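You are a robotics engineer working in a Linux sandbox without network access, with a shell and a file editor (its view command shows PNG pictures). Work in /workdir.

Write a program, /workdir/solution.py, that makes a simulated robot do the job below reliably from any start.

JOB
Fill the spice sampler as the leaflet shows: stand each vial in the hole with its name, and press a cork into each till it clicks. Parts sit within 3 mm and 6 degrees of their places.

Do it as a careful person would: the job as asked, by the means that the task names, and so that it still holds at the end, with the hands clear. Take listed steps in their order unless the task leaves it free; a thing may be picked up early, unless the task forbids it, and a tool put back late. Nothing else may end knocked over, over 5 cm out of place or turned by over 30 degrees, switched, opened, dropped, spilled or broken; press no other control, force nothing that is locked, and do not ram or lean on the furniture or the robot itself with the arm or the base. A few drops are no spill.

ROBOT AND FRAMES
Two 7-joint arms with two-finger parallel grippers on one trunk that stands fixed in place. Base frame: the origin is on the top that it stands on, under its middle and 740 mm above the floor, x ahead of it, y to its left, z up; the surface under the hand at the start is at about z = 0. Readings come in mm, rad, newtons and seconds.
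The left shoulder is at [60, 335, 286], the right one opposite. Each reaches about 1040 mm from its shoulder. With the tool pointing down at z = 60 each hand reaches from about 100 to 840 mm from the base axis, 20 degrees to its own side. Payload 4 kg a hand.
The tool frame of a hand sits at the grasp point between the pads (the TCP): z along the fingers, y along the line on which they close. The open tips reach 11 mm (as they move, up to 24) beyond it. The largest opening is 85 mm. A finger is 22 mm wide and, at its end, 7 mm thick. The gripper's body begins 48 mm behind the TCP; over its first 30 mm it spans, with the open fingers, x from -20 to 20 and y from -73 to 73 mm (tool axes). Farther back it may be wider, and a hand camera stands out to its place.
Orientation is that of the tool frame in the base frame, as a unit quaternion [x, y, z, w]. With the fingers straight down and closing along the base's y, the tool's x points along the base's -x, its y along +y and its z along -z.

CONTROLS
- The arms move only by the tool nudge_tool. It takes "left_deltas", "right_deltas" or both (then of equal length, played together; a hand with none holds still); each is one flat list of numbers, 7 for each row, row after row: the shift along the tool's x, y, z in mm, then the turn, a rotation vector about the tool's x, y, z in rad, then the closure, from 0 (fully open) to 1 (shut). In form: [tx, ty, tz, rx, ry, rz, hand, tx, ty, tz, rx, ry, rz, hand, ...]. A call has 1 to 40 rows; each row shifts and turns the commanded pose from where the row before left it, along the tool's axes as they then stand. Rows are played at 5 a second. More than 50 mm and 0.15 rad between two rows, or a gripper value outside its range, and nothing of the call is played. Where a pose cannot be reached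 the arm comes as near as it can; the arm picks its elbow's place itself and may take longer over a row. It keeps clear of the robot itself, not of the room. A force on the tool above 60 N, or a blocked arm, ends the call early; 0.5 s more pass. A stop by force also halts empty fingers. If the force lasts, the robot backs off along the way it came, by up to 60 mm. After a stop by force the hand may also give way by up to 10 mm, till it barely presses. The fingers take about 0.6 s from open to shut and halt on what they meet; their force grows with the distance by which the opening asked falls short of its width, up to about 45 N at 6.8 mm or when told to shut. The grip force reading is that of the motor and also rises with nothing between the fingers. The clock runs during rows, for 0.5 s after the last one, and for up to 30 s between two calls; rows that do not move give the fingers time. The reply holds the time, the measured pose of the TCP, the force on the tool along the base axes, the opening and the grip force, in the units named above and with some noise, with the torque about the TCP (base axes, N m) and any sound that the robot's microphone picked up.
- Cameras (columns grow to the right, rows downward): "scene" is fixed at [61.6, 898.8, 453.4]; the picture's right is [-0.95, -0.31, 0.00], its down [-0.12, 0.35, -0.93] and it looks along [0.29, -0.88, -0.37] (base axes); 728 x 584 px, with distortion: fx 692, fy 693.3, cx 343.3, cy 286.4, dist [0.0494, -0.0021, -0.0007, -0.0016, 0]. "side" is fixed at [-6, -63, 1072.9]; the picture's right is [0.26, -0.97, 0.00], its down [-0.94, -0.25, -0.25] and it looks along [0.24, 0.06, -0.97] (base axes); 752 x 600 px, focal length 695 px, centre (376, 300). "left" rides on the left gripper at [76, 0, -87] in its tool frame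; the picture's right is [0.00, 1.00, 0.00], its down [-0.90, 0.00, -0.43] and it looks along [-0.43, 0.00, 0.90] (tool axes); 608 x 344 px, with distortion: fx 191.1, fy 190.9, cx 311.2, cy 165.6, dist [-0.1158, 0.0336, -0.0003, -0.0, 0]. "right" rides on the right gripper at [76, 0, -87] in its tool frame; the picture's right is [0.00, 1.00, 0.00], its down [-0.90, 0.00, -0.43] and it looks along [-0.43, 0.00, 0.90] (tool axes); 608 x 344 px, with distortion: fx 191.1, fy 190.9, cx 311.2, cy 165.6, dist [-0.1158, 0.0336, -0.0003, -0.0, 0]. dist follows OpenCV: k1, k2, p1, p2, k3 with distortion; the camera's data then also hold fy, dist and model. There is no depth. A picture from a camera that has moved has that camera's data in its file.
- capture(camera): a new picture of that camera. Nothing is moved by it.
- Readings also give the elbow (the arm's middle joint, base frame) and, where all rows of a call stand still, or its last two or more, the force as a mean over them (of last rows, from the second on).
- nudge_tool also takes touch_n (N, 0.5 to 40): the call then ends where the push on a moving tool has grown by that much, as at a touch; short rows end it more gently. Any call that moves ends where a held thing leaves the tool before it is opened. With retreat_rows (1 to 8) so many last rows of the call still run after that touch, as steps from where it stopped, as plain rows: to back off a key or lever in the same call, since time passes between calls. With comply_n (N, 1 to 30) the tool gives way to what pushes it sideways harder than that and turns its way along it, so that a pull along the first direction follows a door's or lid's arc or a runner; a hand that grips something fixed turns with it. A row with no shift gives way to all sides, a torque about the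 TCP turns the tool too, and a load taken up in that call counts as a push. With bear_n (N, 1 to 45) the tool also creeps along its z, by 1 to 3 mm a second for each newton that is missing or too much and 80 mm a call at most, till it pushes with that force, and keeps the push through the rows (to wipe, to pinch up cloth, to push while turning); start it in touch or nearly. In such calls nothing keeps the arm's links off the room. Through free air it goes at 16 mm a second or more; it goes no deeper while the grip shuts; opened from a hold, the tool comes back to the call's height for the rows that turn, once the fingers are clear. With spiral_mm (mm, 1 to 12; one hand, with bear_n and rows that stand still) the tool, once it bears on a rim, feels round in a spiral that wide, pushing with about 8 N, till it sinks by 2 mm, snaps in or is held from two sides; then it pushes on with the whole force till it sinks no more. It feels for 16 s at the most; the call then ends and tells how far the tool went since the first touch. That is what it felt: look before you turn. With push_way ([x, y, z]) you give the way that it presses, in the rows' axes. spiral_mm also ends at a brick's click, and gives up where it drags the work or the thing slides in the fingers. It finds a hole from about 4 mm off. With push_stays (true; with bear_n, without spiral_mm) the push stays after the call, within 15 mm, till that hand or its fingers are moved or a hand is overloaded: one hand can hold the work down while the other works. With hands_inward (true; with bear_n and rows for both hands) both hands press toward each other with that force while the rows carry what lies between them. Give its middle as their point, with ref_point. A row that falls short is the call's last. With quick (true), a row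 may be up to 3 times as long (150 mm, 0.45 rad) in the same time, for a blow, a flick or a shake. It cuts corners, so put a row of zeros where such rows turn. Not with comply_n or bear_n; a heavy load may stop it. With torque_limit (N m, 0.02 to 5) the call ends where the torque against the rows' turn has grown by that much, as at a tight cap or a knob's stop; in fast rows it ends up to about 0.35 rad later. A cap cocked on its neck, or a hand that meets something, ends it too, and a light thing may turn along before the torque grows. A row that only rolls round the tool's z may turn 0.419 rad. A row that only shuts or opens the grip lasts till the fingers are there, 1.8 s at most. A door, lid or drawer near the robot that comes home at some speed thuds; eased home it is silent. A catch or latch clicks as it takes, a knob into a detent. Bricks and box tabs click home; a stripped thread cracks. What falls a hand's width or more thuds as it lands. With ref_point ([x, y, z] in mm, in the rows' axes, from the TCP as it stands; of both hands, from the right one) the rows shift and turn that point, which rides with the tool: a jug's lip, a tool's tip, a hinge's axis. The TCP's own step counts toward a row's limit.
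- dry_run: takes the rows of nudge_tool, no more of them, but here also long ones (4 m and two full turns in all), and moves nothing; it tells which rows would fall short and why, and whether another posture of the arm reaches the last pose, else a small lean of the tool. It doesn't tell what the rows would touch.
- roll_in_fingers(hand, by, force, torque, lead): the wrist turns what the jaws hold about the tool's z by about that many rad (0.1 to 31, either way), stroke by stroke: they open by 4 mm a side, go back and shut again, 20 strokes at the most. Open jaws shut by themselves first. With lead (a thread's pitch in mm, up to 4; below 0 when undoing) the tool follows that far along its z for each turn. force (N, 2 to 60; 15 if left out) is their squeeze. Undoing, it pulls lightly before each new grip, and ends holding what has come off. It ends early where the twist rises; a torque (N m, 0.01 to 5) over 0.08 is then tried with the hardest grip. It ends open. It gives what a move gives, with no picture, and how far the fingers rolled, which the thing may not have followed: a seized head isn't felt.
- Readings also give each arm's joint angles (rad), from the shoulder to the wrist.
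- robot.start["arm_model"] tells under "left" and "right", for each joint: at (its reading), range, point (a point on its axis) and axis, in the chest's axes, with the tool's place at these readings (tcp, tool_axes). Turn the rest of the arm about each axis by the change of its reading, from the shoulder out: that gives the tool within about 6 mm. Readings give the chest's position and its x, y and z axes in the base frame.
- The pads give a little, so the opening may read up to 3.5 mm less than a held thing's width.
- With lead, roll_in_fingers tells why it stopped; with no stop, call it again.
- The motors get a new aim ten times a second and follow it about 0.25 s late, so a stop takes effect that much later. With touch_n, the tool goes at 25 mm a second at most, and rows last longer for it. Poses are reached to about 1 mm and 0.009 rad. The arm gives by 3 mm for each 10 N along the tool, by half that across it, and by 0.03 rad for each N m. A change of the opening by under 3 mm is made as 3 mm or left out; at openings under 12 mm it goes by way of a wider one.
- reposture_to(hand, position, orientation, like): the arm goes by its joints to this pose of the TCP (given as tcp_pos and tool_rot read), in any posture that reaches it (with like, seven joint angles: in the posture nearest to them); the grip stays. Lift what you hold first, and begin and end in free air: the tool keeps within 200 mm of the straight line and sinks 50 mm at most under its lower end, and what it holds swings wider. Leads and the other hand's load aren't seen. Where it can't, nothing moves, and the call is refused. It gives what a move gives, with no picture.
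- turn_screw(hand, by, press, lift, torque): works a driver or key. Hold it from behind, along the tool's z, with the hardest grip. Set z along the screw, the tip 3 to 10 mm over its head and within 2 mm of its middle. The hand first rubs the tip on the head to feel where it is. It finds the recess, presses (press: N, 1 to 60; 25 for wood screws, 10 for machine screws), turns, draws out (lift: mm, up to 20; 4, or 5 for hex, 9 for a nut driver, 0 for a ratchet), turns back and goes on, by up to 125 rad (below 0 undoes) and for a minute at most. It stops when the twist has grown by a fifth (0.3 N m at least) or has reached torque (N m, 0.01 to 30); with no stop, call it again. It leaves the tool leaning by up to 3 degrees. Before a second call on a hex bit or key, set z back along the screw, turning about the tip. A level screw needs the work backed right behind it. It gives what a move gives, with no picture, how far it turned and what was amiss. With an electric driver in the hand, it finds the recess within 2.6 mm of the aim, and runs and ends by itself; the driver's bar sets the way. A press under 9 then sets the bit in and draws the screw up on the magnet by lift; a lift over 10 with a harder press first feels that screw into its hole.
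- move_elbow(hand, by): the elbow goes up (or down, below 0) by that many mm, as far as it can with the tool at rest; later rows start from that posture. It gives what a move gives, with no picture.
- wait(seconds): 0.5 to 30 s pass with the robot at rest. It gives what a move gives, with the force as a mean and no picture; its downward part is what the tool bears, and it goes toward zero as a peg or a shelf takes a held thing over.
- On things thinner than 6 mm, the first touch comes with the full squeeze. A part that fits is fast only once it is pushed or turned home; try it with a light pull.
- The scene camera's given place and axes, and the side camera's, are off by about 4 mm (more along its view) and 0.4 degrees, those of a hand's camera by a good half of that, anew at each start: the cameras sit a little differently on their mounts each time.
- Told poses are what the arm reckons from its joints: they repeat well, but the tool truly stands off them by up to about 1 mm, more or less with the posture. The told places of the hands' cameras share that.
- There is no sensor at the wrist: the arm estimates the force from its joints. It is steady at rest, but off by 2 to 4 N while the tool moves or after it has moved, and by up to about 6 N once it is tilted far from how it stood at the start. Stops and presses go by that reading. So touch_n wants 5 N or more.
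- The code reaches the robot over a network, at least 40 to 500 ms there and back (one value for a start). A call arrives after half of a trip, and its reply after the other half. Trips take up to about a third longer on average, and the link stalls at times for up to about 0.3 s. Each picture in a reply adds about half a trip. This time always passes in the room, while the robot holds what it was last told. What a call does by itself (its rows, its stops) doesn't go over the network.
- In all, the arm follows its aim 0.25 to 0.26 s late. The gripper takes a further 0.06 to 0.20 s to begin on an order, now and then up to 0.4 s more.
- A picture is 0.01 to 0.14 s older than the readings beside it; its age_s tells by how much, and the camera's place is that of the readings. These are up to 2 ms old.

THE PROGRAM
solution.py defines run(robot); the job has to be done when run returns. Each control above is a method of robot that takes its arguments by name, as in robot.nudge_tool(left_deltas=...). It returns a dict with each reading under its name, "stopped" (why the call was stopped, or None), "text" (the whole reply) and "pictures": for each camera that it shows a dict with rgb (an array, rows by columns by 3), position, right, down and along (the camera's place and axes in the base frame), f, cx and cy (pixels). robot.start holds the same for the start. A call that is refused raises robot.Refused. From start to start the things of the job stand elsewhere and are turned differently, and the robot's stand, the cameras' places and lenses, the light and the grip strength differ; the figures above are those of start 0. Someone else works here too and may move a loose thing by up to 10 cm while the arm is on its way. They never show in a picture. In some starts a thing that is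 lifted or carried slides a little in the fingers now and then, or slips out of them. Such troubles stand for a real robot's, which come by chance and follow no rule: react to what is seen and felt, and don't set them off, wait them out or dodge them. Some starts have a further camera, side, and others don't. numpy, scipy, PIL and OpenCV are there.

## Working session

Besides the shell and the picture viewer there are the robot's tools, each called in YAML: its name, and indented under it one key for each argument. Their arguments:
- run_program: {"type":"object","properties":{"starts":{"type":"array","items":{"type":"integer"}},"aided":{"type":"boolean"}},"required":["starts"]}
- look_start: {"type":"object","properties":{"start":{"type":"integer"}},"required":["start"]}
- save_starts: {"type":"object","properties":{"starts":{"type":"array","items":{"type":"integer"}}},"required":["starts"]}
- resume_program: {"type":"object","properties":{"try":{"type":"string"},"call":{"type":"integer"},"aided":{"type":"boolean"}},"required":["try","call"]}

Start 0 reads:
time_s: 0.0
left_tcp_pos: [428.2, 166.4, 321.9]
left_tool_rot: [0.0, 1.0, 0.0, -0.001]
left_contact_force: [0.0, 0.0, 0.0]
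left_wrist_torque: [0.0, 0.0, 0.0]
left_width: 85.1
left_grip_force: 0.0
left_joint angles: [-0.024, 0.281, -0.586, 1.531, 0.155, 1.379, 2.567]
left_elbow: [173.1, 338.9, 690.9]
right_tcp_pos: [426.8, -170.9, 316.8]
right_tool_rot: [0.0, 1.0, 0.001, -0.001]
right_contact_force: [0.0, 0.0, 0.0]
right_wrist_torque: [0.0, 0.0, 0.0]
right_width: 85.1
right_grip_force: 0.1
right_joint angles: [-0.168, 0.311, -0.775, 1.55, 0.218, 1.37, 2.513]
right_elbow: [182.0, -358.1, 687.9]
chest position: [0.1, 0.0, 286.0]
chest axes: [[1.0, 0.0, 0.0], [0.0, 1.0, 0.0], [0.0, 0.0, 1.0]]
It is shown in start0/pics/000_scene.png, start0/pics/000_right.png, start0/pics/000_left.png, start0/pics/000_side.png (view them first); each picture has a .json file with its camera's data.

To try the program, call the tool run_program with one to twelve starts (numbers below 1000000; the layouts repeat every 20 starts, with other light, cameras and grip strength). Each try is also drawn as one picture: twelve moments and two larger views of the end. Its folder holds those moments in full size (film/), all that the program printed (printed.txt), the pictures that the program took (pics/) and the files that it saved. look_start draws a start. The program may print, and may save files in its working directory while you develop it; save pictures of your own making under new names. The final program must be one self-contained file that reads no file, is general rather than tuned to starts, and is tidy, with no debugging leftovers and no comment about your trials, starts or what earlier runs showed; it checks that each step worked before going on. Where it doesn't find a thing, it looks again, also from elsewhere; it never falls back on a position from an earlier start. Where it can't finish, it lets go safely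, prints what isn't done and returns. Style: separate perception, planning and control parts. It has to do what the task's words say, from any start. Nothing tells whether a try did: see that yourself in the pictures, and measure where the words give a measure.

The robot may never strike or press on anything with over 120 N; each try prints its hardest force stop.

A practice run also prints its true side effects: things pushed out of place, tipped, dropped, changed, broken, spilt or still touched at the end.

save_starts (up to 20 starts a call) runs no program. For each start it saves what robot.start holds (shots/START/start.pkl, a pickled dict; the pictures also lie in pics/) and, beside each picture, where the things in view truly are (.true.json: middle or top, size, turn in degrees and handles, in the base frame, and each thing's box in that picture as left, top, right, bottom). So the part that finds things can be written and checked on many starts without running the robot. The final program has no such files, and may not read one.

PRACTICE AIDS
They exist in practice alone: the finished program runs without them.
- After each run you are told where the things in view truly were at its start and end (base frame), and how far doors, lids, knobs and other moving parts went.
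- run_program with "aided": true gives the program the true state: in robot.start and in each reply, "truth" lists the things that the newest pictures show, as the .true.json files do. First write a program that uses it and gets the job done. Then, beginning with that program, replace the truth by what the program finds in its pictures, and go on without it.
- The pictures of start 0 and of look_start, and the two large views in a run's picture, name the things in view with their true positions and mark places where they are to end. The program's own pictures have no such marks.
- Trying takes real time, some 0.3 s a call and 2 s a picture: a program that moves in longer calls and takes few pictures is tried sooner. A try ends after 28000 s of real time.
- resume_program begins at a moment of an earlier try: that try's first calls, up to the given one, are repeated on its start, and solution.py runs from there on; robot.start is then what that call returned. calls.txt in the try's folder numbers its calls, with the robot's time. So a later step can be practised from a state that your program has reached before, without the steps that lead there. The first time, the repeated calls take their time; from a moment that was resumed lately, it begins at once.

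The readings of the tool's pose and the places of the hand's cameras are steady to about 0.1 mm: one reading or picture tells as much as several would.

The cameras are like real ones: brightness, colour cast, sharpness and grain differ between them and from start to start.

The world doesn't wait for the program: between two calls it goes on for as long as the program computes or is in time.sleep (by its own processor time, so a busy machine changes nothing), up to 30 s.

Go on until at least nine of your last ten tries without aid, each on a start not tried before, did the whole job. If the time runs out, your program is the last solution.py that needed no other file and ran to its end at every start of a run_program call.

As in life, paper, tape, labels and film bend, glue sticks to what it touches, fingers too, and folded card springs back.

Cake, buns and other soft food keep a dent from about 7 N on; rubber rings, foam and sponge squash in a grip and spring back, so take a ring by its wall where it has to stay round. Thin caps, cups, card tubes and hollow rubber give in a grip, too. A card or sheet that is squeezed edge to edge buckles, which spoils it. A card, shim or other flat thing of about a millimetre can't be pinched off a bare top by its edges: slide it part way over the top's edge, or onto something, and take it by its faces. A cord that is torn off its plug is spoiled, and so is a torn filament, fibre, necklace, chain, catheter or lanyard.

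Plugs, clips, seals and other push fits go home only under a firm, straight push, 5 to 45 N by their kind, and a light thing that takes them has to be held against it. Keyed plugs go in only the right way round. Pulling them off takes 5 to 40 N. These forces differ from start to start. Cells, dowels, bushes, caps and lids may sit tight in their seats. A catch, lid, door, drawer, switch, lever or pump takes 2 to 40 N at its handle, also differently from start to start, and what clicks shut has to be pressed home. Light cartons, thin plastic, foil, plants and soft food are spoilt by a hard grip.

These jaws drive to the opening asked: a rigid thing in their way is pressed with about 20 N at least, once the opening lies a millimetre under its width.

```bash
cd /workdir; ls -laR . | head -50; cat start0/pics/*.json; nproc; free -g; python3 -c "import numpy, scipy, cv2, PIL; print(numpy.__version__, scipy.__version__, cv2.__version__, PIL.__version__)"; pip list 2>/dev/null
```

```text
.:
total 16
drwxr-xr-x  4 agent agent 4096 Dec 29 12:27 .
drwxr-xr-x 22 root  root  4096 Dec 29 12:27 ..
drwxr-xr-x  2 agent agent 4096 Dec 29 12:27 pics
drwxr-xr-x  3 agent agent 4096 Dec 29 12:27 start0

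./pics:
total 8
drwxr-xr-x 2 agent agent 4096 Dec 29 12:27 .
drwxr-xr-x 4 agent agent 4096 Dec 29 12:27 ..

./start0:
total 12
drwxr-xr-x 3 agent agent 4096 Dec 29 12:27 .
drwxr-xr-x 4 agent agent 4096 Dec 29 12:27 ..
drwxr-xr-x 2 agent agent 4096 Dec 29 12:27 pics

./start0/pics:
total 1756
drwxr-xr-x 2 agent agent   4096 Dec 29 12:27 .
drwxr-xr-x 3 agent agent   4096 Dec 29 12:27 ..
-rw-r--r-- 1 agent agent    268 Jan  1  1970 000_left.json
-rw-r--r-- 1 agent agent 283706 Jan  1  1970 000_left.png
-rw-r--r-- 1 agent agent    271 Jan  1  1970 000_right.json
-rw-r--r-- 1 agent agent 253193 Jan  1  1970 000_right.png
-rw-r--r-- 1 agent agent    274 Jan  1  1970 000_scene.json
-rw-r--r-- 1 agent agent 521271 Jan  1  1970 000_scene.png
-rw-r--r-- 1 agent agent    194 Jan  1  1970 000_side.json
-rw-r--r-- 1 agent agent 706933 Jan  1  1970 000_side.png
{"position": [352.9, 165.1, 407.4], "right": [-0.0003, 1.0, 0.001], "down": [0.9039, -0.0002, 0.4278], "along": [0.4278, 0.001, -0.9039], "f": 191.1, "cx": 311.2, "cy": 165.6, "fy": 190.9, "dist": [-0.1158, 0.0336, -0.0003, -0.0, 0], "model": "radial", "age_s": 0.024}{"position": [351.2, -171.1, 405.5], "right": [-0.0007, 1.0, 0.0015], "down": [0.9038, -0.0001, 0.4279], "along": [0.4279, 0.0016, -0.9038], "f": 191.1, "cx": 311.2, "cy": 165.6, "fy": 190.9, "dist": [-0.1158, 0.0336, -0.0003, -0.0, 0], "model": "radial", "age_s": 0.035}{"position": [61.6, 898.8, 453.4], "right": [-0.9502, -0.3116, 0.0], "down": [-0.1162, 0.3544, -0.9278], "along": [0.2891, -0.8816, -0.373], "f": 692.0, "cx": 343.3, "cy": 286.4, "fy": 693.3, "dist": [0.0494, -0.0021, -0.0007, -0.0016, 0], "model": "radial", "age_s": 0.051}{"position": [-6.0, -63.0, 1072.9], "right": [0.2577, -0.9662, 0.0], "down": [-0.9365, -0.2497, -0.2463], "along": [0.238, 0.0635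, -0.9692], "f": 695.2, "cx": 376.0, "cy": 300.0, "age_s": 0.036}2
               total        used        free      shared  buff/cache   available
Mem:               3           0           3           0           0           3
Swap:              0           0           0
2.3.5 1.16.1 4.12.0 12.3.0
```

View /workdir/start0/pics/000_scene.png

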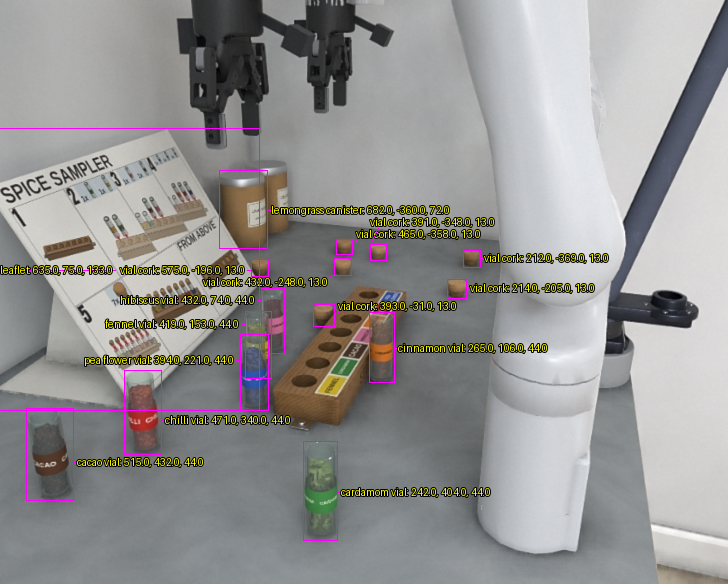

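View /workdir/start0/pics/000_right.png

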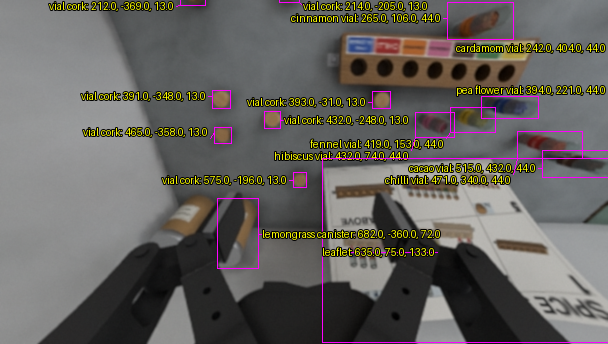

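View /workdir/start0/pics/000_left.png

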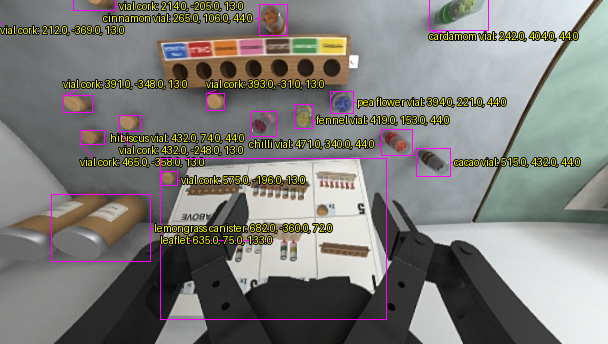

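View /workdir/start0/pics/000_side.png

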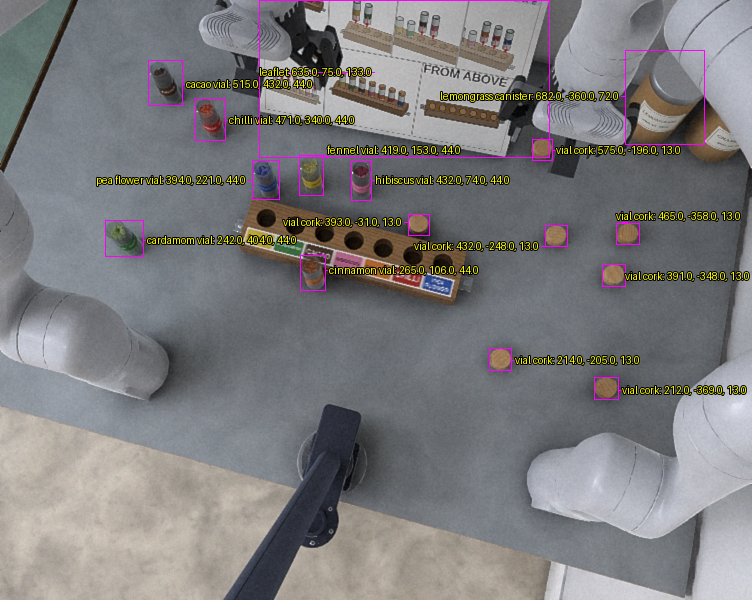

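save_starts:
  starts: [0,1,2,3,4,5,6,7,8,9,10,11,12,13,14,15,16,17,18,19]

```text
shots/0: start.pkl, pics/000_scene.true.json, pics/000_right.true.json, pics/000_left.true.json, pics/000_side.true.json
shots/1: start.pkl, pics/000_scene.true.json, pics/000_right.true.json, pics/000_left.true.json, pics/000_side.true.json
shots/2: start.pkl, pics/000_scene.true.json, pics/000_right.true.json, pics/000_left.true.json, pics/000_side.true.json
shots/3: start.pkl, pics/000_scene.true.json, pics/000_right.true.json, pics/000_left.true.json, pics/000_side.true.json
shots/4: start.pkl, pics/000_scene.true.json, pics/000_right.true.json, pics/000_left.true.json, pics/000_side.true.json
shots/5: start.pkl, pics/000_scene.true.json, pics/000_right.true.json, pics/000_left.true.json, pics/000_side.true.json
shots/6: start.pkl, pics/000_scene.true.json, pics/000_right.true.json, pics/000_left.true.json, pics/000_side.true.json
shots/7: start.pkl, pics/000_scene.true.json, pics/000_right.true.json, pics/000_left.true.json, pics/000_side.true.json
shots/8: start.pkl, pics/000_scene.true.json, pics/000_right.true.json, pics/000_left.true.json, pics/000_side.true.json
shots/9: start.pkl, pics/000_scene.true.json, pics/000_right.true.json, pics/000_left.true.json, pics/000_side.true.json
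shots/10: start.pkl, pics/000_scene.true.json, pics/000_right.true.json, pics/000_left.true.json, pics/000_side.true.json
shots/11: start.pkl, pics/000_scene.true.json, pics/000_right.true.json, pics/000_left.true.json, pics/000_side.true.json
shots/12: start.pkl, pics/000_scene.true.json, pics/000_right.true.json, pics/000_left.true.json, pics/000_side.true.json
shots/13: start.pkl, pics/000_scene.true.json, pics/000_right.true.json, pics/000_left.true.json, pics/000_side.true.json
shots/14: start.pkl, pics/000_scene.true.json, pics/000_right.true.json, pics/000_left.true.json, pics/000_side.true.json
shots/15: start.pkl, pics/000_scene.true.json, pics/000_right.true.json, pics/000_left.true.json, pics/000_side.true.json
shots/16: start.pkl, pics/000_scene.true.json, pics/000_right.true.json, pics/000_left.true.json, pics/000_side.true.json
shots/17: start.pkl, pics/000_scene.true.json, pics/000_right.true.json, pics/000_left.true.json, pics/000_side.true.json
shots/18: start.pkl, pics/000_scene.true.json, pics/000_right.true.json, pics/000_left.true.json, pics/000_side.true.json
shots/19: start.pkl, pics/000_scene.true.json, pics/000_right.true.json, pics/000_left.true.json, pics/000_side.true.json
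```

```bash
cd /workdir; ls shots/0 shots/0/pics; cat shots/0/pics/000_side.true.json; echo; python3 -c "
import pickle
s=pickle.load(open('shots/0/start.pkl','rb'))
for k,v in s.items():
    if k=='pictures':
        for c,p in v.items(): print(c,{a:(b.shape if a=='rgb' else b) for a,b in p.items()})
    else: print(k,repr(v))
"
```

```text
shots/0:
pics
start.pkl

shots/0/pics:
000_left.json
000_left.png
000_left.true.json
000_right.json
000_right.png
000_right.true.json
000_scene.json
000_scene.png
000_scene.true.json
000_side.json
000_side.png
000_side.true.json
{"time_s": 0.0, "things": [{"name": "fennel vial", "centre": [419.0, 153.0, 44.0], "size": [30.0, 30.0, 88.0], "yaw": -19.0, "tilt": 0, "foot_top_z": [0.0, 88.0], "box": [299, 155, 323, 195]}, {"name": "cardamom vial", "centre": [242.0, 404.0, 44.0], "size": [30.0, 30.0, 88.0], "yaw": 4.0, "tilt": 0, "foot_top_z": [0.0, 88.0], "box": [105, 220, 143, 256]}, {"name": "cacao vial", "centre": [515.0, 432.0, 44.0], "size": [30.0, 30.0, 88.0], "yaw": -49.0, "tilt": 0, "foot_top_z": [0.0, 88.0], "box": [148, 60, 182, 105]}, {"name": "hibiscus vial", "centre": [432.0, 74.0, 44.0], "size": [30.0, 30.0, 88.0], "yaw": 126.0, "tilt": 0, "foot_top_z": [0.0, 88.0], "box": [351, 160, 371, 200]}, {"name": "cinnamon vial", "centre": [265.0, 106.0, 44.0], "size": [30.0, 30.0, 88.0], "yaw": -144.0, "tilt": 0, "foot_top_z": [0.0, 88.0], "box": [300, 255, 325, 290]}, {"name": "chilli vial", "centre": [471.0, 340.0, 44.0], "size": [30.0, 30.0, 88.0], "yaw": 154.0, "tilt": 0, "foot_top_z": [0.0, 88.0], "box": [195, 98, 225, 140]}, {"name": "pea flower vial", "centre": [394.0, 221.0, 44.0], "size": [30.0, 30.0, 88.0], "yaw": -98.0, "tilt": 0, "foot_top_z": [0.0, 88.0], "box": [252, 160, 279, 199]}, {"name": "vial cork", "centre":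 [432.0, -248.0, 13.0], "size": [32.0, 32.0, 25.0], "yaw": -80.0, "tilt": 0, "foot_top_z": [0.0, 25.0], "box": [545, 225, 567, 246]}, {"name": "vial cork", "centre": [575.0, -196.0, 13.0], "size": [32.0, 32.0, 25.0], "yaw": -153.0, "tilt": 0, "foot_top_z": [0.0, 25.0], "box": [532, 139, 552, 160]}, {"name": "vial cork", "centre": [214.0, -205.0, 13.0], "size": [32.0, 32.0, 25.0], "yaw": 141.0, "tilt": 0, "foot_top_z": [0.0, 25.0], "box": [489, 348, 511, 370]}, {"name": "vial cork", "centre": [465.0, -358.0, 13.0], "size": [32.0, 32.0, 25.0], "yaw": -173.0, "tilt": 0, "foot_top_z": [0.0, 25.0], "box": [616, 223, 639, 244]}, {"name": "vial cork", "centre": [393.0, -31.0, 13.0], "size": [32.0, 32.0, 25.0], "yaw": 167.0, "tilt": 0, "foot_top_z": [0.0, 25.0], "box": [408, 214, 429, 235]}, {"name": "vial cork", "centre": [391.0, -348.0, 13.0], "size": [32.0, 32.0, 25.0], "yaw": 58.0, "tilt": 0, "foot_top_z": [0.0, 25.0], "box": [602, 264, 625, 286]}, {"name": "vial cork", "centre": [212.0, -369.0, 13.0], "size": [32.0, 32.0, 25.0], "yaw": 49.0, "tilt": 0, "foot_top_z": [0.0, 25.0], "box": [594, 377, 618, 399]}, {"name": "leaflet", "centre": [635.0, 75.0, 133.0], "size": [420.0, 193.0, 265.0], "yaw": -86.0, "tilt": 0, "foot_top_z": [0.0, 265.0], "box": [259, 0, 549, 157]}, {"name": "lemongrass canister", "centre": [682.0, -360.0, 72.0], "size": [90.0, 90.0, 143.0], "yaw": -95.0, "tilt": 0, "foot_top_z": [0.0, 143.0], "box": [625, 50, 704, 144]}]}
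stopped None
text 'time_s: 0.0\nleft_tcp_pos: [428.2, 166.4, 321.9]\nleft_tool_rot: [0.0, 1.0, 0.0, -0.001]\nleft_contact_force: [0.0, 0.0, 0.0]\nleft_wrist_torque: [0.0, 0.0, 0.0]\nleft_width: 85.1\nleft_grip_force: 0.0\nleft_joint angles: [-0.024, 0.281, -0.586, 1.531, 0.155, 1.379, 2.567]\nleft_elbow: [173.1, 338.9, 690.9]\nright_tcp_pos: [426.8, -170.9, 316.8]\nright_tool_rot: [0.0, 1.0, 0.001, -0.001]\nright_contact_force: [0.0, 0.0, 0.0]\nright_wrist_torque: [0.0, 0.0, 0.0]\nright_width: 85.1\nright_grip_force: 0.1\nright_joint angles: [-0.168, 0.311, -0.775, 1.55, 0.218, 1.37, 2.513]\nright_elbow: [182.0, -358.1, 687.9]\nchest position: [0.1, 0.0, 286.0]\nchest axes: [[1.0, 0.0, 0.0], [0.0, 1.0, 0.0], [0.0, 0.0, 1.0]]'
time_s 0.0
left_tcp_pos [428.2, 166.4, 321.9]
left_tool_rot [0.0, 1.0, 0.0, -0.001]
left_contact_force [0.0, 0.0, 0.0]
left_wrist_torque [0.0, 0.0, 0.0]
left_width 85.1
left_grip_force 0.0
left_joint angles [-0.024, 0.281, -0.586, 1.531, 0.155, 1.379, 2.567]
left_elbow [173.1, 338.9, 690.9]
right_tcp_pos [426.8, -170.9, 316.8]
right_tool_rot [0.0, 1.0, 0.001, -0.001]
right_contact_force [0.0, 0.0, 0.0]
right_wrist_torque [0.0, 0.0, 0.0]
right_width 85.1
right_grip_force 0.1
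right_joint angles [-0.168, 0.311, -0.775, 1.55, 0.218, 1.37, 2.513]
right_elbow [182.0, -358.1, 687.9]
chest position [0.1, 0.0, 286.0]
chest axes [[1.0, 0.0, 0.0], [0.0, 1.0, 0.0], [0.0, 0.0, 1.0]]
scene {'position': array([ 61.6, 898.8, 453.4]), 'right': array([-0.9502, -0.3116,  0.    ]), 'down': array([-0.1162,  0.3544, -0.9278]), 'along': array([ 0.2891, -0.8816, -0.373 ]), 'f': 692.0, 'cx': 343.3, 'cy': 286.4, 'fy': 693.3, 'dist': array([ 0.0494, -0.0021, -0.0007, -0.0016,  0.    ]), 'model': 'radial', 'age_s': 0.051, 'rgb': (584, 728, 3)}
right {'position': array([ 351.2, -171.1,  405.5]), 'right': array([-7.0e-04,  1.0e+00,  1.5e-03]), 'down': array([ 9.038e-01, -1.000e-04,  4.279e-01]), 'along': array([ 0.4279,  0.0016, -0.9038]), 'f': 191.1, 'cx': 311.2, 'cy': 165.6, 'fy': 190.9, 'dist': array([-0.1158,  0.0336, -0.0003, -0.    ,  0.    ]), 'model': 'radial', 'age_s': 0.035, 'rgb': (344, 608, 3)}
left {'position': array([352.9, 165.1, 407.4]), 'right': array([-3.e-04,  1.e+00,  1.e-03]), 'down': array([ 9.039e-01, -2.000e-04,  4.278e-01]), 'along': array([ 0.4278,  0.001 , -0.9039]), 'f': 191.1, 'cx': 311.2, 'cy': 165.6, 'fy': 190.9, 'dist': array([-0.1158,  0.0336, -0.0003, -0.    ,  0.    ]), 'model': 'radial', 'age_s': 0.024, 'rgb': (344, 608, 3)}
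side {'position': array([  -6. ,  -63. , 1072.9]), 'right': array([ 0.2577, -0.9662,  0.    ]), 'down': array([-0.9365, -0.2497, -0.2463]), 'along': array([ 0.238 ,  0.0635, -0.9692]), 'f': 695.2, 'cx': 376.0, 'cy': 300.0, 'age_s': 0.036, 'rgb': (600, 752, 3)}
arm_model {'left': {'at': [-0.02478, 0.28117, -0.58608, 1.531, 0.15603, 1.37864, 2.56808], 'range': [[-3.05433, 3.05433], [-2.19911, 2.19911], [-3.05433, 3.05433], [0.03491, 2.53073], [-3.05433, 3.05433], [-2.04204, 2.04204], [-3.05433, 3.05433]], 'point': [[60.0, 330.0, -128.3], [59.9, 335.4, 0.0], [118.1, 343.2, 202.1], [173.2, 339.3, 405.2], [341.8, 222.9, 366.0], [429.0, 166.4, 345.6], [428.5, 166.2, 178.2]], 'axis': [[0.0, 0.0, -1.0], [-0.0248, 0.9997, 0.0], [0.2775, 0.0069, 0.9607], [0.5105, 0.8461, -0.1535], [0.8243, -0.5323, -0.1928], [0.5423, 0.8402, -0.001], [-0.0021, 0.0001, -1.0]], 'slides': [False, False, False, False, False, False, False], 'tcp': [428.2, 166.3, 36.1], 'tool_axes': [[-1.0, -0.0003, 0.0021], [-0.0003, 1.0, 0.0001], [-0.0021, 0.0001, -1.0]]}, 'right': {'at': [-0.16685, 0.31137, -0.77545, 1.55055, 0.21904, 1.37061, 2.5138], 'range': [[-3.05433, 3.05433], [-2.19911, 2.19911], [-3.05433, 3.05433], [0.03491, 2.53073], [-3.05433, 3.05433], [-2.04204, 2.04204], [-3.05433, 3.05433]], 'point': [[60.0, -330.0, -128.3], [59.1, -335.3, 0.0], [121.6, -352.3, 200.3], [181.7, -357.8, 401.9], [343.5, -232.5, 361.7], [427.3, -171.3, 340.6], [427.0, -171.0, 173.1]], 'axis': [[0.0, 0.0, 1.0], [0.166, 0.9861, 0.0], [-0.3021, 0.0509, -0.9519], [-0.5386, 0.8149, 0.2144], [-0.7925, -0.5763, 0.1995], [-0.5879, 0.809, 0.0016], [0.0015, -0.0009, 1.0]], 'slides': [False, False, False, False, False, False, False], 'tcp': [426.7, -170.9, 31.1], 'tool_axes': [[-1.0, -0.0007, 0.0015], [-0.0007, 1.0, 0.0009], [-0.0015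, 0.0009, -1.0]]}}
```

View /workdir/shots/0/pics/000_scene.png

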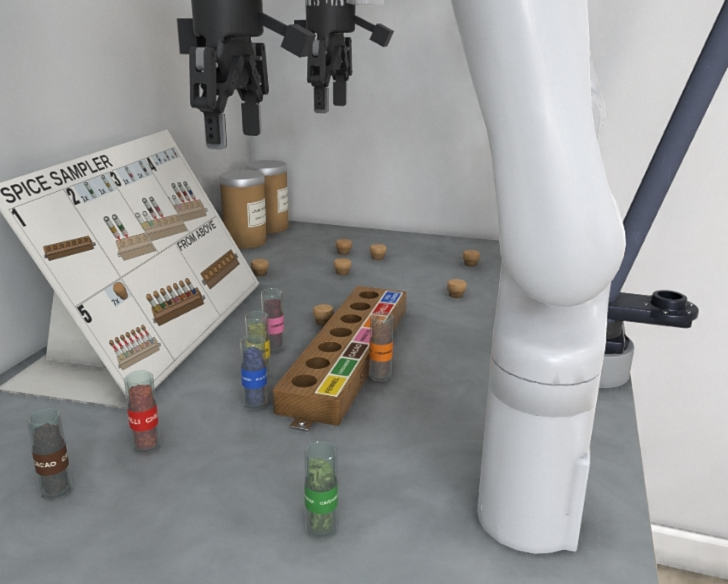

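```bash
cd /workdir; mkdir -p v; cat > mont.py <<'E'
import sys,cv2,numpy as np
def mont(files,cols,out,scale=1.0,label=True):
    ims=[cv2.imread(f) for f in files]
    h=max(i.shape[0] for i in ims); w=max(i.shape[1] for i in ims)
    rows=(len(ims)+cols-1)//cols
    W,H=int(w*scale),int(h*scale)
    M=np.zeros((rows*H,cols*W,3),np.uint8)
    for k,(f,i) in enumerate(zip(files,ims)):
        i=cv2.resize(i,None,fx=scale,fy=scale,interpolation=cv2.INTER_AREA if scale<1 else cv2.INTER_CUBIC)[:H,:W]
        if label: cv2.putText(i,f[-32:],(3,12),0,0.4,(0,255,255),1)
        M[k//cols*H:k//cols*H+i.shape[0],k%cols*W:k%cols*W+i.shape[1]]=i
    cv2.imwrite(out,M)
if __name__=='__main__':
    mont(sys.argv[4:],int(sys.argv[2]),sys.argv[1],float(sys.argv[3]))
E
python3 mont.py v/a.png 3 0.85 shots/{1,2,3,4,5,6}/pics/000_scene.png
python3 mont.py v/b.png 3 1 shots/{1,2,3,4,5,6,7,8,9,10,11,12}/pics/000_left.png
python3 - <<'E'
import json,pickle,glob
for s in range(20):
    th={}
    for f in glob.glob(f'shots/{s}/pics/*.true.json'):
        for t in json.load(open(f))['things']:
            th[(t['name'],tuple(t['centre']))]=t
    st=pickle.load(open(f'shots/{s}/start.pkl','rb'))
    print(s,list(st['pictures']),st['left_tcp_pos'],st['right_tcp_pos'],st['chest position'])
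    print('   ',[(k[0].replace(' vial',''),int(k[1][0]),int(k[1][1])) for k in th if k[0].endswith('vial')], set(tuple(t['size']) for k,t in th.items() if k[0].endswith('vial')))
    print('   ',[(int(k[1][0]),int(k[1][1])) for k in th if k[0].endswith('cork')], set(tuple(t['size']) for k,t in th.items() if k[0].endswith('cork')))
    print('   ',[(k[0],k[1],t['size'],t['yaw']) for k,t in th.items() if 'vial' not in k[0]])
E
```

```text
0 ['scene', 'right', 'left', 'side'] [428.2, 166.4, 321.9] [426.8, -170.9, 316.8] [0.1, 0.0, 286.0]
    [('fennel', 419, 153), ('cardamom', 242, 404), ('cacao', 515, 432), ('hibiscus', 432, 74), ('cinnamon', 265, 106), ('chilli', 471, 340), ('pea flower', 394, 221)] {(30.0, 30.0, 88.0)}
    [(432, -248), (575, -196), (214, -205), (465, -358), (393, -31), (391, -348), (212, -369)] {(32.0, 32.0, 25.0)}
    [('leaflet', (635.0, 75.0, 133.0), [420.0, 193.0, 265.0], -86.0), ('lemongrass canister', (682.0, -360.0, 72.0), [90.0, 90.0, 143.0], -95.0)]
1 ['scene', 'right', 'left', 'side'] [466.5, 507.9, 286.2] [376.9, -11.2, 300.3] [-0.1, 0.0, 285.8]
    [('fennel', 240, 301), ('cardamom', 350, 297), ('cacao', 407, 466), ('hibiscus', 136, 308), ('cinnamon', 235, 634), ('chilli', 166, 585), ('pea flower', 426, 332)] {(30.0, 30.0, 88.0)}
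    [(195, 176), (134, 172), (423, -109), (340, -12), (337, 116), (167, -146), (381, -257)] {(32.0, 32.0, 25.0)}
    [('leaflet', (588.0, 110.0, 133.0), [420.0, 193.0, 265.0], -90.0)]
2 ['scene', 'right', 'left', 'side'] [406.2, 215.4, 318.8] [491.2, -233.3, 287.8] [-0.1, -0.0, 285.7]
    [('fennel', 381, 95), ('cardamom', 462, 286), ('cacao', 424, 24), ('hibiscus', 267, 249), ('cinnamon', 386, 229), ('chilli', 285, 339), ('pea flower', 478, 230)] {(30.0, 30.0, 88.0)}
    [(408, -82), (405, -149), (255, -146), (408, -352), (391, -283), (444, -428), (245, -246)] {(32.0, 32.0, 25.0)}
    [('lemongrass canister', (682.0, -410.0, 72.0), [90.0, 90.0, 143.0], -95.0), ('leaflet', (638.0, 10.0, 133.0), [420.0, 193.0, 265.0], -90.0)]
3 ['scene', 'right', 'left', 'side'] [365.9, 87.2, 332.8] [415.5, -197.1, 332.1] [0.1, 0.2, 285.7]
    [('fennel', 390, 23), ('cardamom', 419, -123), ('cacao', 211, 37), ('hibiscus', 404, 97), ('cinnamon', 422, -40), ('chilli', 472, 114), ('pea flower', 424, 219)] {(30.0, 30.0, 88.0)}
    [(265, -266), (188, -122), (239, -30), (282, -423), (456, -251), (256, -518), (344, -365)] {(32.0, 32.0, 25.0)}
    [('leaflet', (638.0, -40.0, 133.0), [420.0, 193.0, 265.0], -90.0)]
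4 ['scene', 'right', 'left', 'side'] [430.1, 163.6, 352.5] [432.2, -156.3, 325.3] [-0.1, -0.2, 285.9]
    [('fennel', 339, 247), ('cardamom', 266, 172), ('cacao', 219, 252), ('hibiscus', 201, 320), ('cinnamon', 385, -180), ('chilli', 99, 155), ('pea flower', 372, 155)] {(30.0, 30.0, 88.0)}
    [(466, -177), (257, -75), (388, -551), (219, -338), (582, -452), (485, -8), (477, -270)] {(32.0, 32.0, 25.0)}
    [('leaflet', (633.0, -31.0, 133.0), [420.0, 193.0, 265.0], -91.0)]
5 ['scene', 'right', 'left', 'side'] [428.6, 166.5, 334.5] [429.9, -164.9, 294.1] [0.1, -0.3, 285.6]
    [('fennel', 313, 270), ('cardamom', 313, 351), ('cacao', 274, 154), ('hibiscus', 188, 217), ('cinnamon', 139, 119), ('chilli', 371, 44), ('pea flower', 435, 195)] {(30.0, 30.0, 88.0)}
    [(151, -326), (207, -375), (377, -315), (469, -387), (402, -71), (339, -230), (185, -197)] {(32.0, 32.0, 25.0)}
    [('leaflet', (566.0, -111.0, 133.0), [420.0, 193.0, 265.0], -94.0)]
6 ['scene', 'right', 'left', 'side'] [382.0, 255.8, 330.7] [445.3, -113.1, 299.5] [-0.0, 0.0, 285.9]
    [('fennel', 246, 298), ('cardamom', 333, 174), ('cacao', 403, 181), ('hibiscus', 339, 60), ('cinnamon', 210, 207), ('chilli', 332, 265), ('pea flower', 186, 26)] {(30.0, 30.0, 88.0)}
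    [(143, -169), (335, 7), (408, 0), (173, -287), (379, -94), (435, -107), (428, -165)] {(32.0, 32.0, 25.0)}
    [('leaflet', (595.0, 47.0, 133.0), [420.0, 193.0, 265.0], -91.0), ('lemongrass canister', (632.0, -360.0, 72.0), [90.0, 90.0, 143.0], -95.0)]
7 ['scene', 'right', 'left', 'side'] [423.1, 179.8, 294.0] [446.6, -108.8, 290.7] [0.2, 0.0, 285.7]
    [('fennel', 281, 252), ('cardamom', 237, -54), ('cacao', 373, 234), ('hibiscus', 169, 145), ('cinnamon', 202, 246), ('chilli', 433, 310), ('pea flower', 418, 369)] {(30.0, 30.0, 88.0)}
    [(460, -391), (442, -127), (130, -272), (443, -213), (157, 29), (297, -313), (354, -450)] {(32.0, 32.0, 25.0)}
    [('leaflet', (638.0, -40.0, 133.0), [420.0, 193.0, 265.0], -90.0)]
8 ['scene', 'right', 'left', 'side'] [407.1, 360.8, 337.4] [375.4, -24.0, 304.0] [0.2, -0.1, 285.8]
    [('fennel', 134, 276), ('cardamom', 402, 209), ('cacao', 83, 206), ('hibiscus', 326, -114), ('cinnamon', 25, 251), ('chilli', 160, 424), ('pea flower', 490, 259)] {(30.0, 30.0, 88.0)}
    [(70, -78), (380, -71), (332, 47), (437, -338), (294, -316), (295, -28), (152, -155)] {(32.0, 32.0, 25.0)}
    [('leaflet', (544.0, 8.0, 133.0), [420.0, 193.0, 265.0], -91.0)]
9 ['scene', 'right', 'left', 'side'] [361.6, 104.0, 350.4] [431.4, -159.2, 330.7] [0.0, -0.1, 285.8]
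    [('fennel', 491, 387), ('cardamom', 275, 317), ('cacao', 257, 94), ('hibiscus', 219, 35), ('cinnamon', 210, 354), ('chilli', 271, 172), ('pea flower', 562, 287)] {(30.0, 30.0, 88.0)}
    [(402, -80), (240, -84), (175, -306), (418, -403), (392, 170), (438, -460), (412, -280)] {(32.0, 32.0, 25.0)}
    [('leaflet', (617.0, -3.0, 133.0), [420.0, 193.0, 265.0], -94.0)]
10 ['scene', 'right', 'left', 'side'] [529.2, 255.0, 250.1] [369.1, -70.1, 343.9] [-0.0, -0.0, 285.8]
    [('fennel', 425, 267), ('cardamom', 394, -129), ('cacao', 491, 327), ('hibiscus', 496, 116), ('cinnamon', 353, 395), ('chilli', 485, -33), ('pea flower', 263, 46)] {(30.0, 30.0, 88.0)}
    [(432, -252), (394, -414), (483, -127), (126, -161), (480, -419), (207, 60), (189, -222)] {(32.0, 32.0, 25.0)}
    [('leaflet', (644.0, -21.0, 133.0), [420.0, 193.0, 265.0], -92.0)]
11 ['scene', 'right', 'left', 'side'] [362.5, 283.4, 337.0] [373.1, -49.3, 313.3] [0.2, 0.1, 285.8]
    [('fennel', 221, 431), ('cardamom', 388, -174), ('cacao', 383, 530), ('hibiscus', 139, 247), ('cinnamon', 198, 309), ('chilli', 446, 385), ('pea flower', 483, 133)] {(30.0, 30.0, 88.0)}
    [(463, -206), (173, -183), (553, -219), (441, 35), (413, -309), (383, 69), (268, -193)] {(32.0, 32.0, 25.0)}
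    [('leaflet', (630.0, 67.0, 133.0), [420.0, 193.0, 265.0], -90.0)]
12 ['scene', 'right', 'left', 'side'] [536.8, 83.9, 355.7] [426.8, -337.8, 315.8] [-0.1, 0.0, 285.8]
    [('fennel', 500, 37), ('cardamom', 323, 183), ('cacao', 234, 284), ('hibiscus', 441, -89), ('cinnamon', 478, 106), ('chilli', 380, -10), ('pea flower', 436, 7)] {(30.0, 30.0, 88.0)}
    [(406, -151), (489, -517), (230, -318), (335, -493), (481, -192), (393, -240), (406, -416)] {(32.0, 32.0, 25.0)}
    [('leaflet', (638.0, -90.0, 133.0), [420.0, 193.0, 265.0], -90.0), ('lemongrass canister', (682.0, -510.0, 72.0), [90.0, 90.0, 143.0], -95.0)]
13 ['scene', 'right', 'left', 'side'] [433.2, 328.1, 321.5] [444.7, -117.6, 279.1] [-0.1, -0.1, 285.9]
    [('fennel', 110, 119), ('cardamom', 413, 233), ('cacao', 377, 485), ('hibiscus', 352, 248), ('cinnamon', 137, 30), ('chilli', 207, 395), ('pea flower', 232, 252)] {(30.0, 30.0, 88.0)}
    [(140, -58), (360, -288), (414, -379), (237, -344), (386, -102), (443, 20), (211, 123)] {(32.0, 32.0, 25.0)}
    [('leaflet', (592.0, 57.0, 133.0), [420.0, 193.0, 265.0], -89.0), ('lemongrass canister', (632.0, -360.0, 72.0), [90.0, 90.0, 143.0], -95.0)]
14 ['scene', 'right', 'left', 'side'] [433.0, 155.3, 278.3] [440.4, -131.3, 277.9] [-0.0, 0.2, 285.7]
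    [('fennel', 165, 11), ('cardamom', 157, 85), ('cacao', 334, 265), ('hibiscus', 163, 273), ('cinnamon', 253, 201), ('chilli', 259, 434), ('pea flower', 449, 245)] {(30.0, 30.0, 88.0)}
    [(440, -455), (153, -91), (311, 60), (339, -384), (299, -129), (374, -522), (206, -390)] {(32.0, 32.0, 25.0)}
    [('leaflet', (522.0, -30.0, 133.0), [420.0, 193.0, 265.0], -92.0), ('lemongrass canister', (582.0, -460.0, 72.0), [90.0, 90.0, 143.0], -95.0)]
15 ['scene', 'right', 'left', 'side'] [366.1, 86.0, 342.9] [458.1, -292.9, 247.3] [-0.0, -0.0, 285.9]
    [('fennel', 263, 206), ('cardamom', 312, -101), ('cacao', 374, 155), ('hibiscus', 152, 10), ('cinnamon', 283, -6), ('chilli', 235, 354), ('pea flower', 378, 323)] {(30.0, 30.0, 88.0)}
    [(138, -232), (250, -430), (311, -231), (194, -369), (340, -466), (318, -564), (319, -332)] {(32.0, 32.0, 25.0)}
    [('leaflet', (505.0, -132.0, 133.0), [420.0, 193.0, 265.0], -86.0), ('lemongrass canister', (582.0, -510.0, 72.0), [90.0, 90.0, 143.0], -95.0)]
16 ['scene', 'right', 'left', 'side'] [473.8, 266.2, 252.0] [432.7, -156.6, 256.9] [-0.0, 0.0, 286.0]
    [('fennel', 351, 328), ('cardamom', 234, 381), ('cacao', 118, 251), ('hibiscus', 205, 322), ('cinnamon', 374, 394), ('chilli', 213, 221), ('pea flower', 191, 159)] {(30.0, 30.0, 88.0)}
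    [(345, -382), (216, -376), (217, -497), (397, -140), (357, -69), (306, -201), (134, -240)] {(32.0, 32.0, 25.0)}
    [('leaflet', (542.0, -1.0, 133.0), [420.0, 193.0, 265.0], -90.0), ('lemongrass canister', (582.0, -460.0, 72.0), [90.0, 90.0, 143.0], -95.0)]
17 ['scene', 'right', 'left', 'side'] [427.4, 169.6, 328.8] [463.9, -283.8, 260.7] [0.0, -0.1, 285.8]
    [('fennel', 445, -95), ('cardamom', 415, -169), ('cacao', 112, -2), ('hibiscus', 552, 255), ('cinnamon', 342, 265), ('chilli', 128, 103), ('pea flower', 443, 171)] {(30.0, 30.0, 88.0)}
    [(331, -352), (493, -273), (213, -179), (536, -442), (389, 4), (429, -334), (418, -235)] {(32.0, 32.0, 25.0)}
    [('lemongrass canister', (682.0, -460.0, 72.0), [90.0, 90.0, 143.0], -95.0), ('leaflet', (642.0, -20.0, 133.0), [420.0, 193.0, 265.0], -90.0)]
18 ['scene', 'right', 'left', 'side'] [459.3, 512.1, 338.3] [375.9, -16.6, 253.7] [0.1, 0.1, 285.8]
    [('fennel', 315, 367), ('cardamom', 98, 68), ('cacao', 146, 226), ('hibiscus', 54, 157), ('cinnamon', 340, 16), ('chilli', 172, 282), ('pea flower', 208, 443)] {(30.0, 30.0, 88.0)}
    [(236, -401), (405, -333), (607, -270), (388, -57), (378, -189), (408, 63), (486, -245)] {(32.0, 32.0, 25.0)}
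    [('leaflet', (597.0, 28.0, 133.0), [420.0, 193.0, 265.0], -89.0)]
19 ['scene', 'right', 'left', 'side'] [510.4, 404.7, 318.7] [455.1, -64.3, 253.9] [0.0, 0.0, 285.7]
    [('fennel', 135, 210), ('cardamom', 433, 77), ('cacao', 341, 321), ('hibiscus', 342, 256), ('cinnamon', 297, 411), ('chilli', 488, 452), ('pea flower', 219, 467)] {(30.0, 30.0, 88.0)}
    [(135, -218), (98, -133), (267, -241), (344, 49), (202, -30), (382, -165), (426, -263)] {(32.0, 32.0, 25.0)}
    [('leaflet', (589.0, 46.0, 133.0), [420.0, 193.0, 265.0], -92.0), ('lemongrass canister', (632.0, -360.0, 72.0), [90.0, 90.0, 143.0], -95.0)]
```

View /workdir/v/a.png

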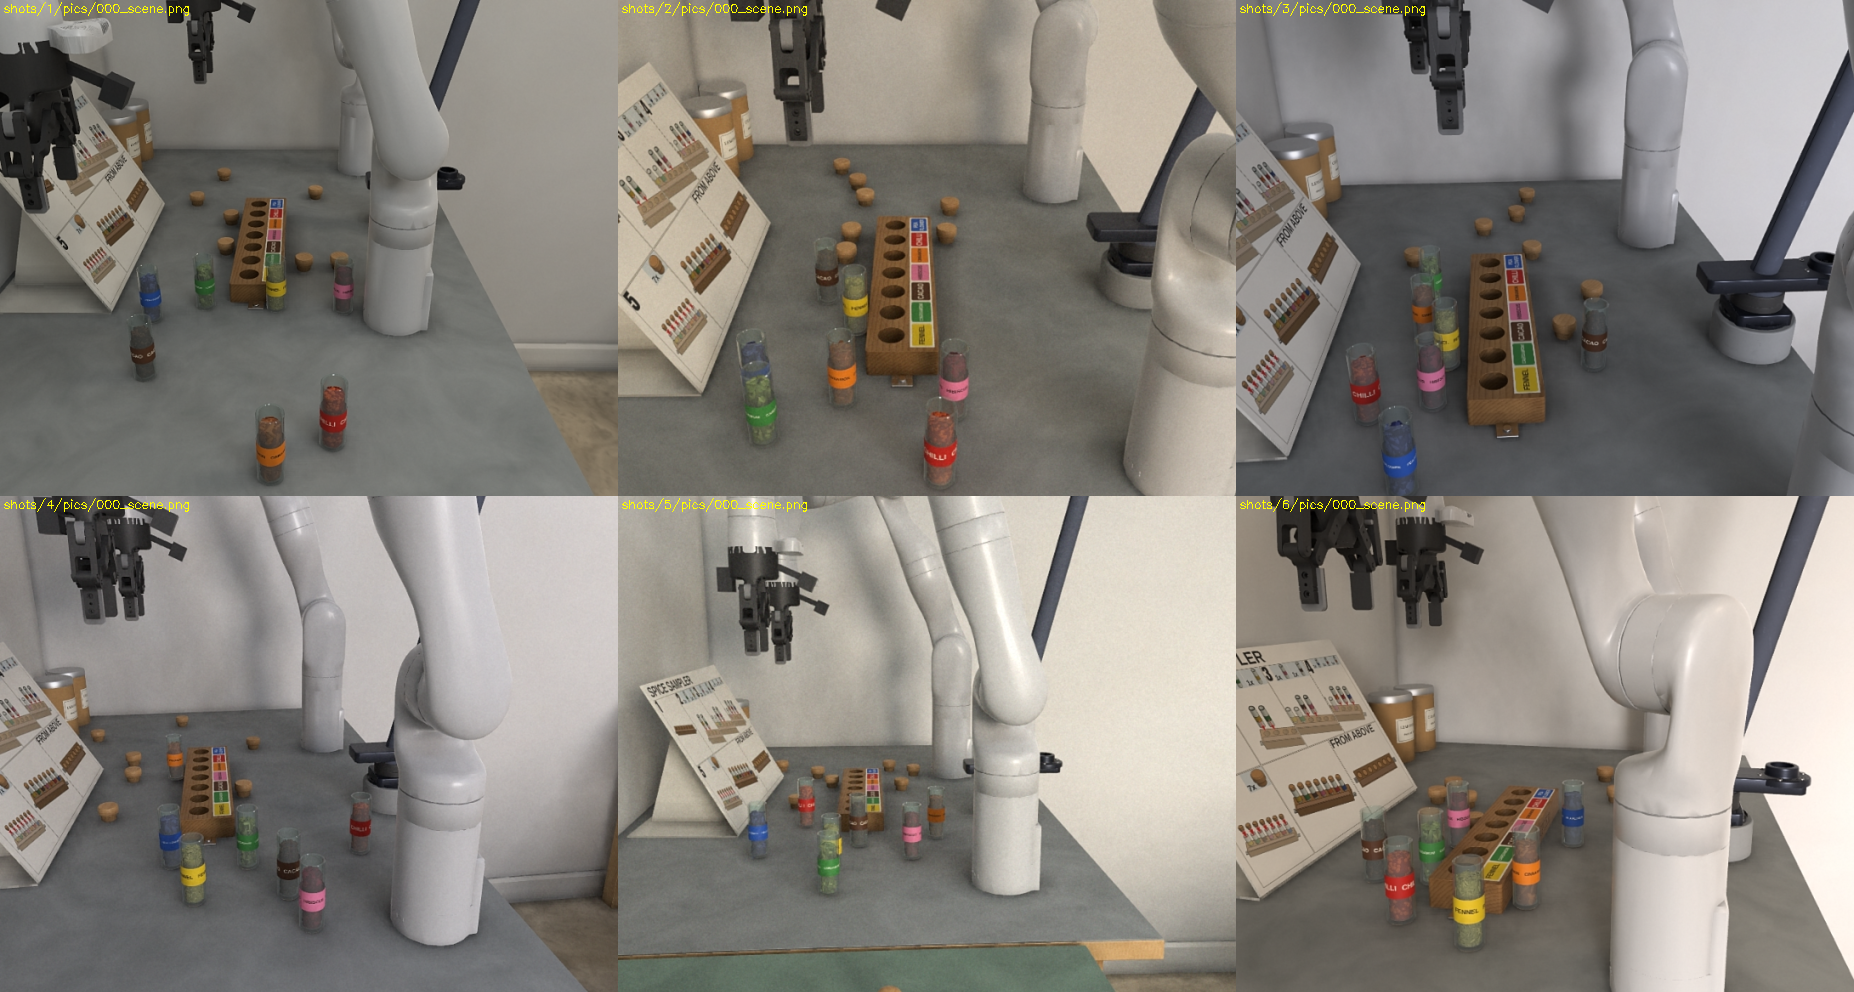

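View /workdir/v/b.png

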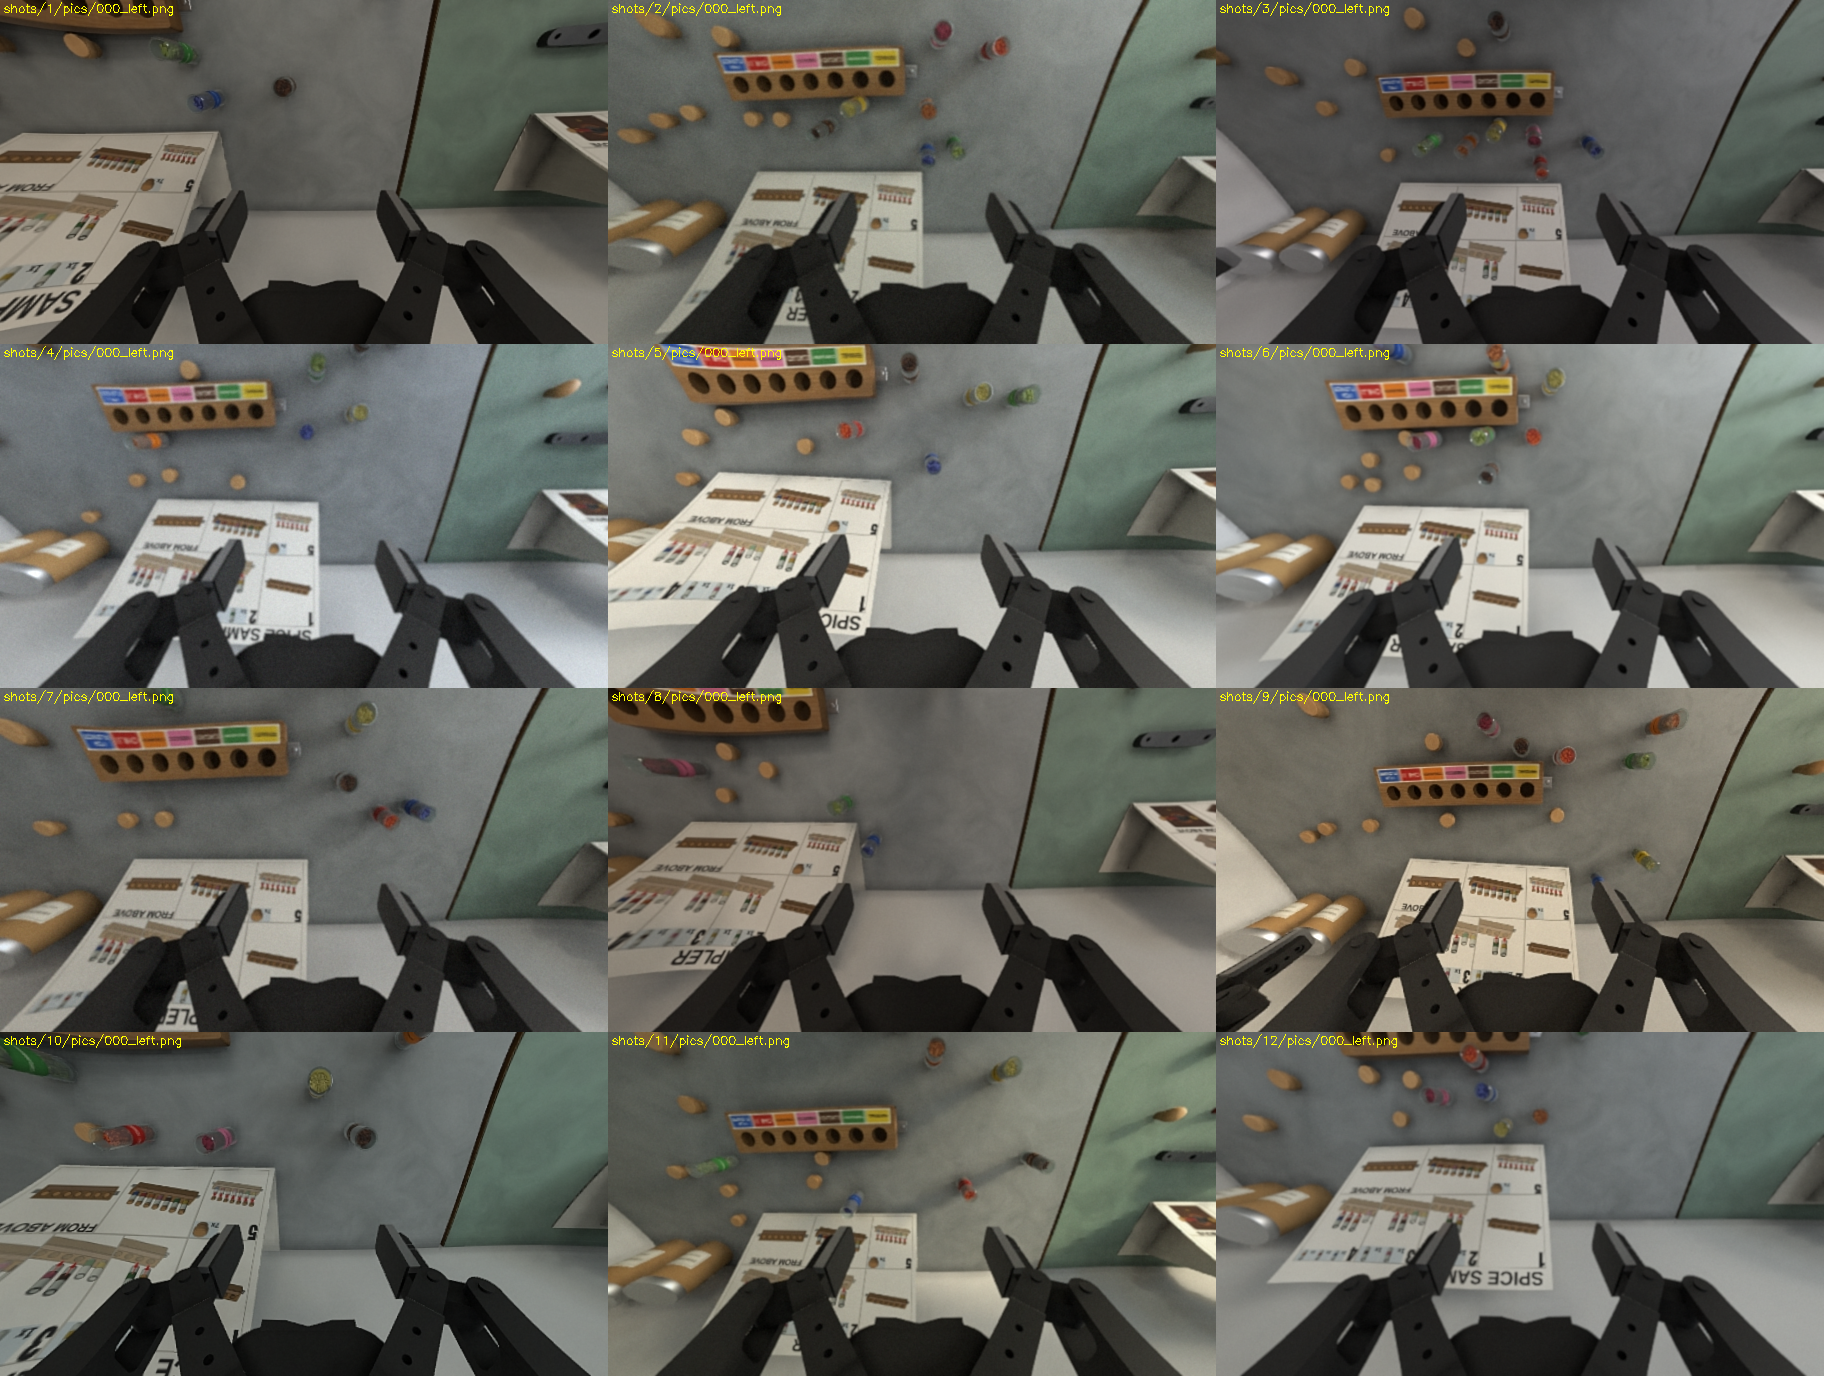

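```bash
cd /workdir; python3 mont.py v/a.png 4 0.65 shots/{1,2,3,4,5,6,7,8,9,10,11,12}/pics/000_side.png
python3 mont.py v/b.png 4 0.65 shots/{13,14,15,16,17,18,19}/pics/000_side.png  shots/{15,16,17,18,19}/pics/000_scene.png
```

```text
(no output)
```

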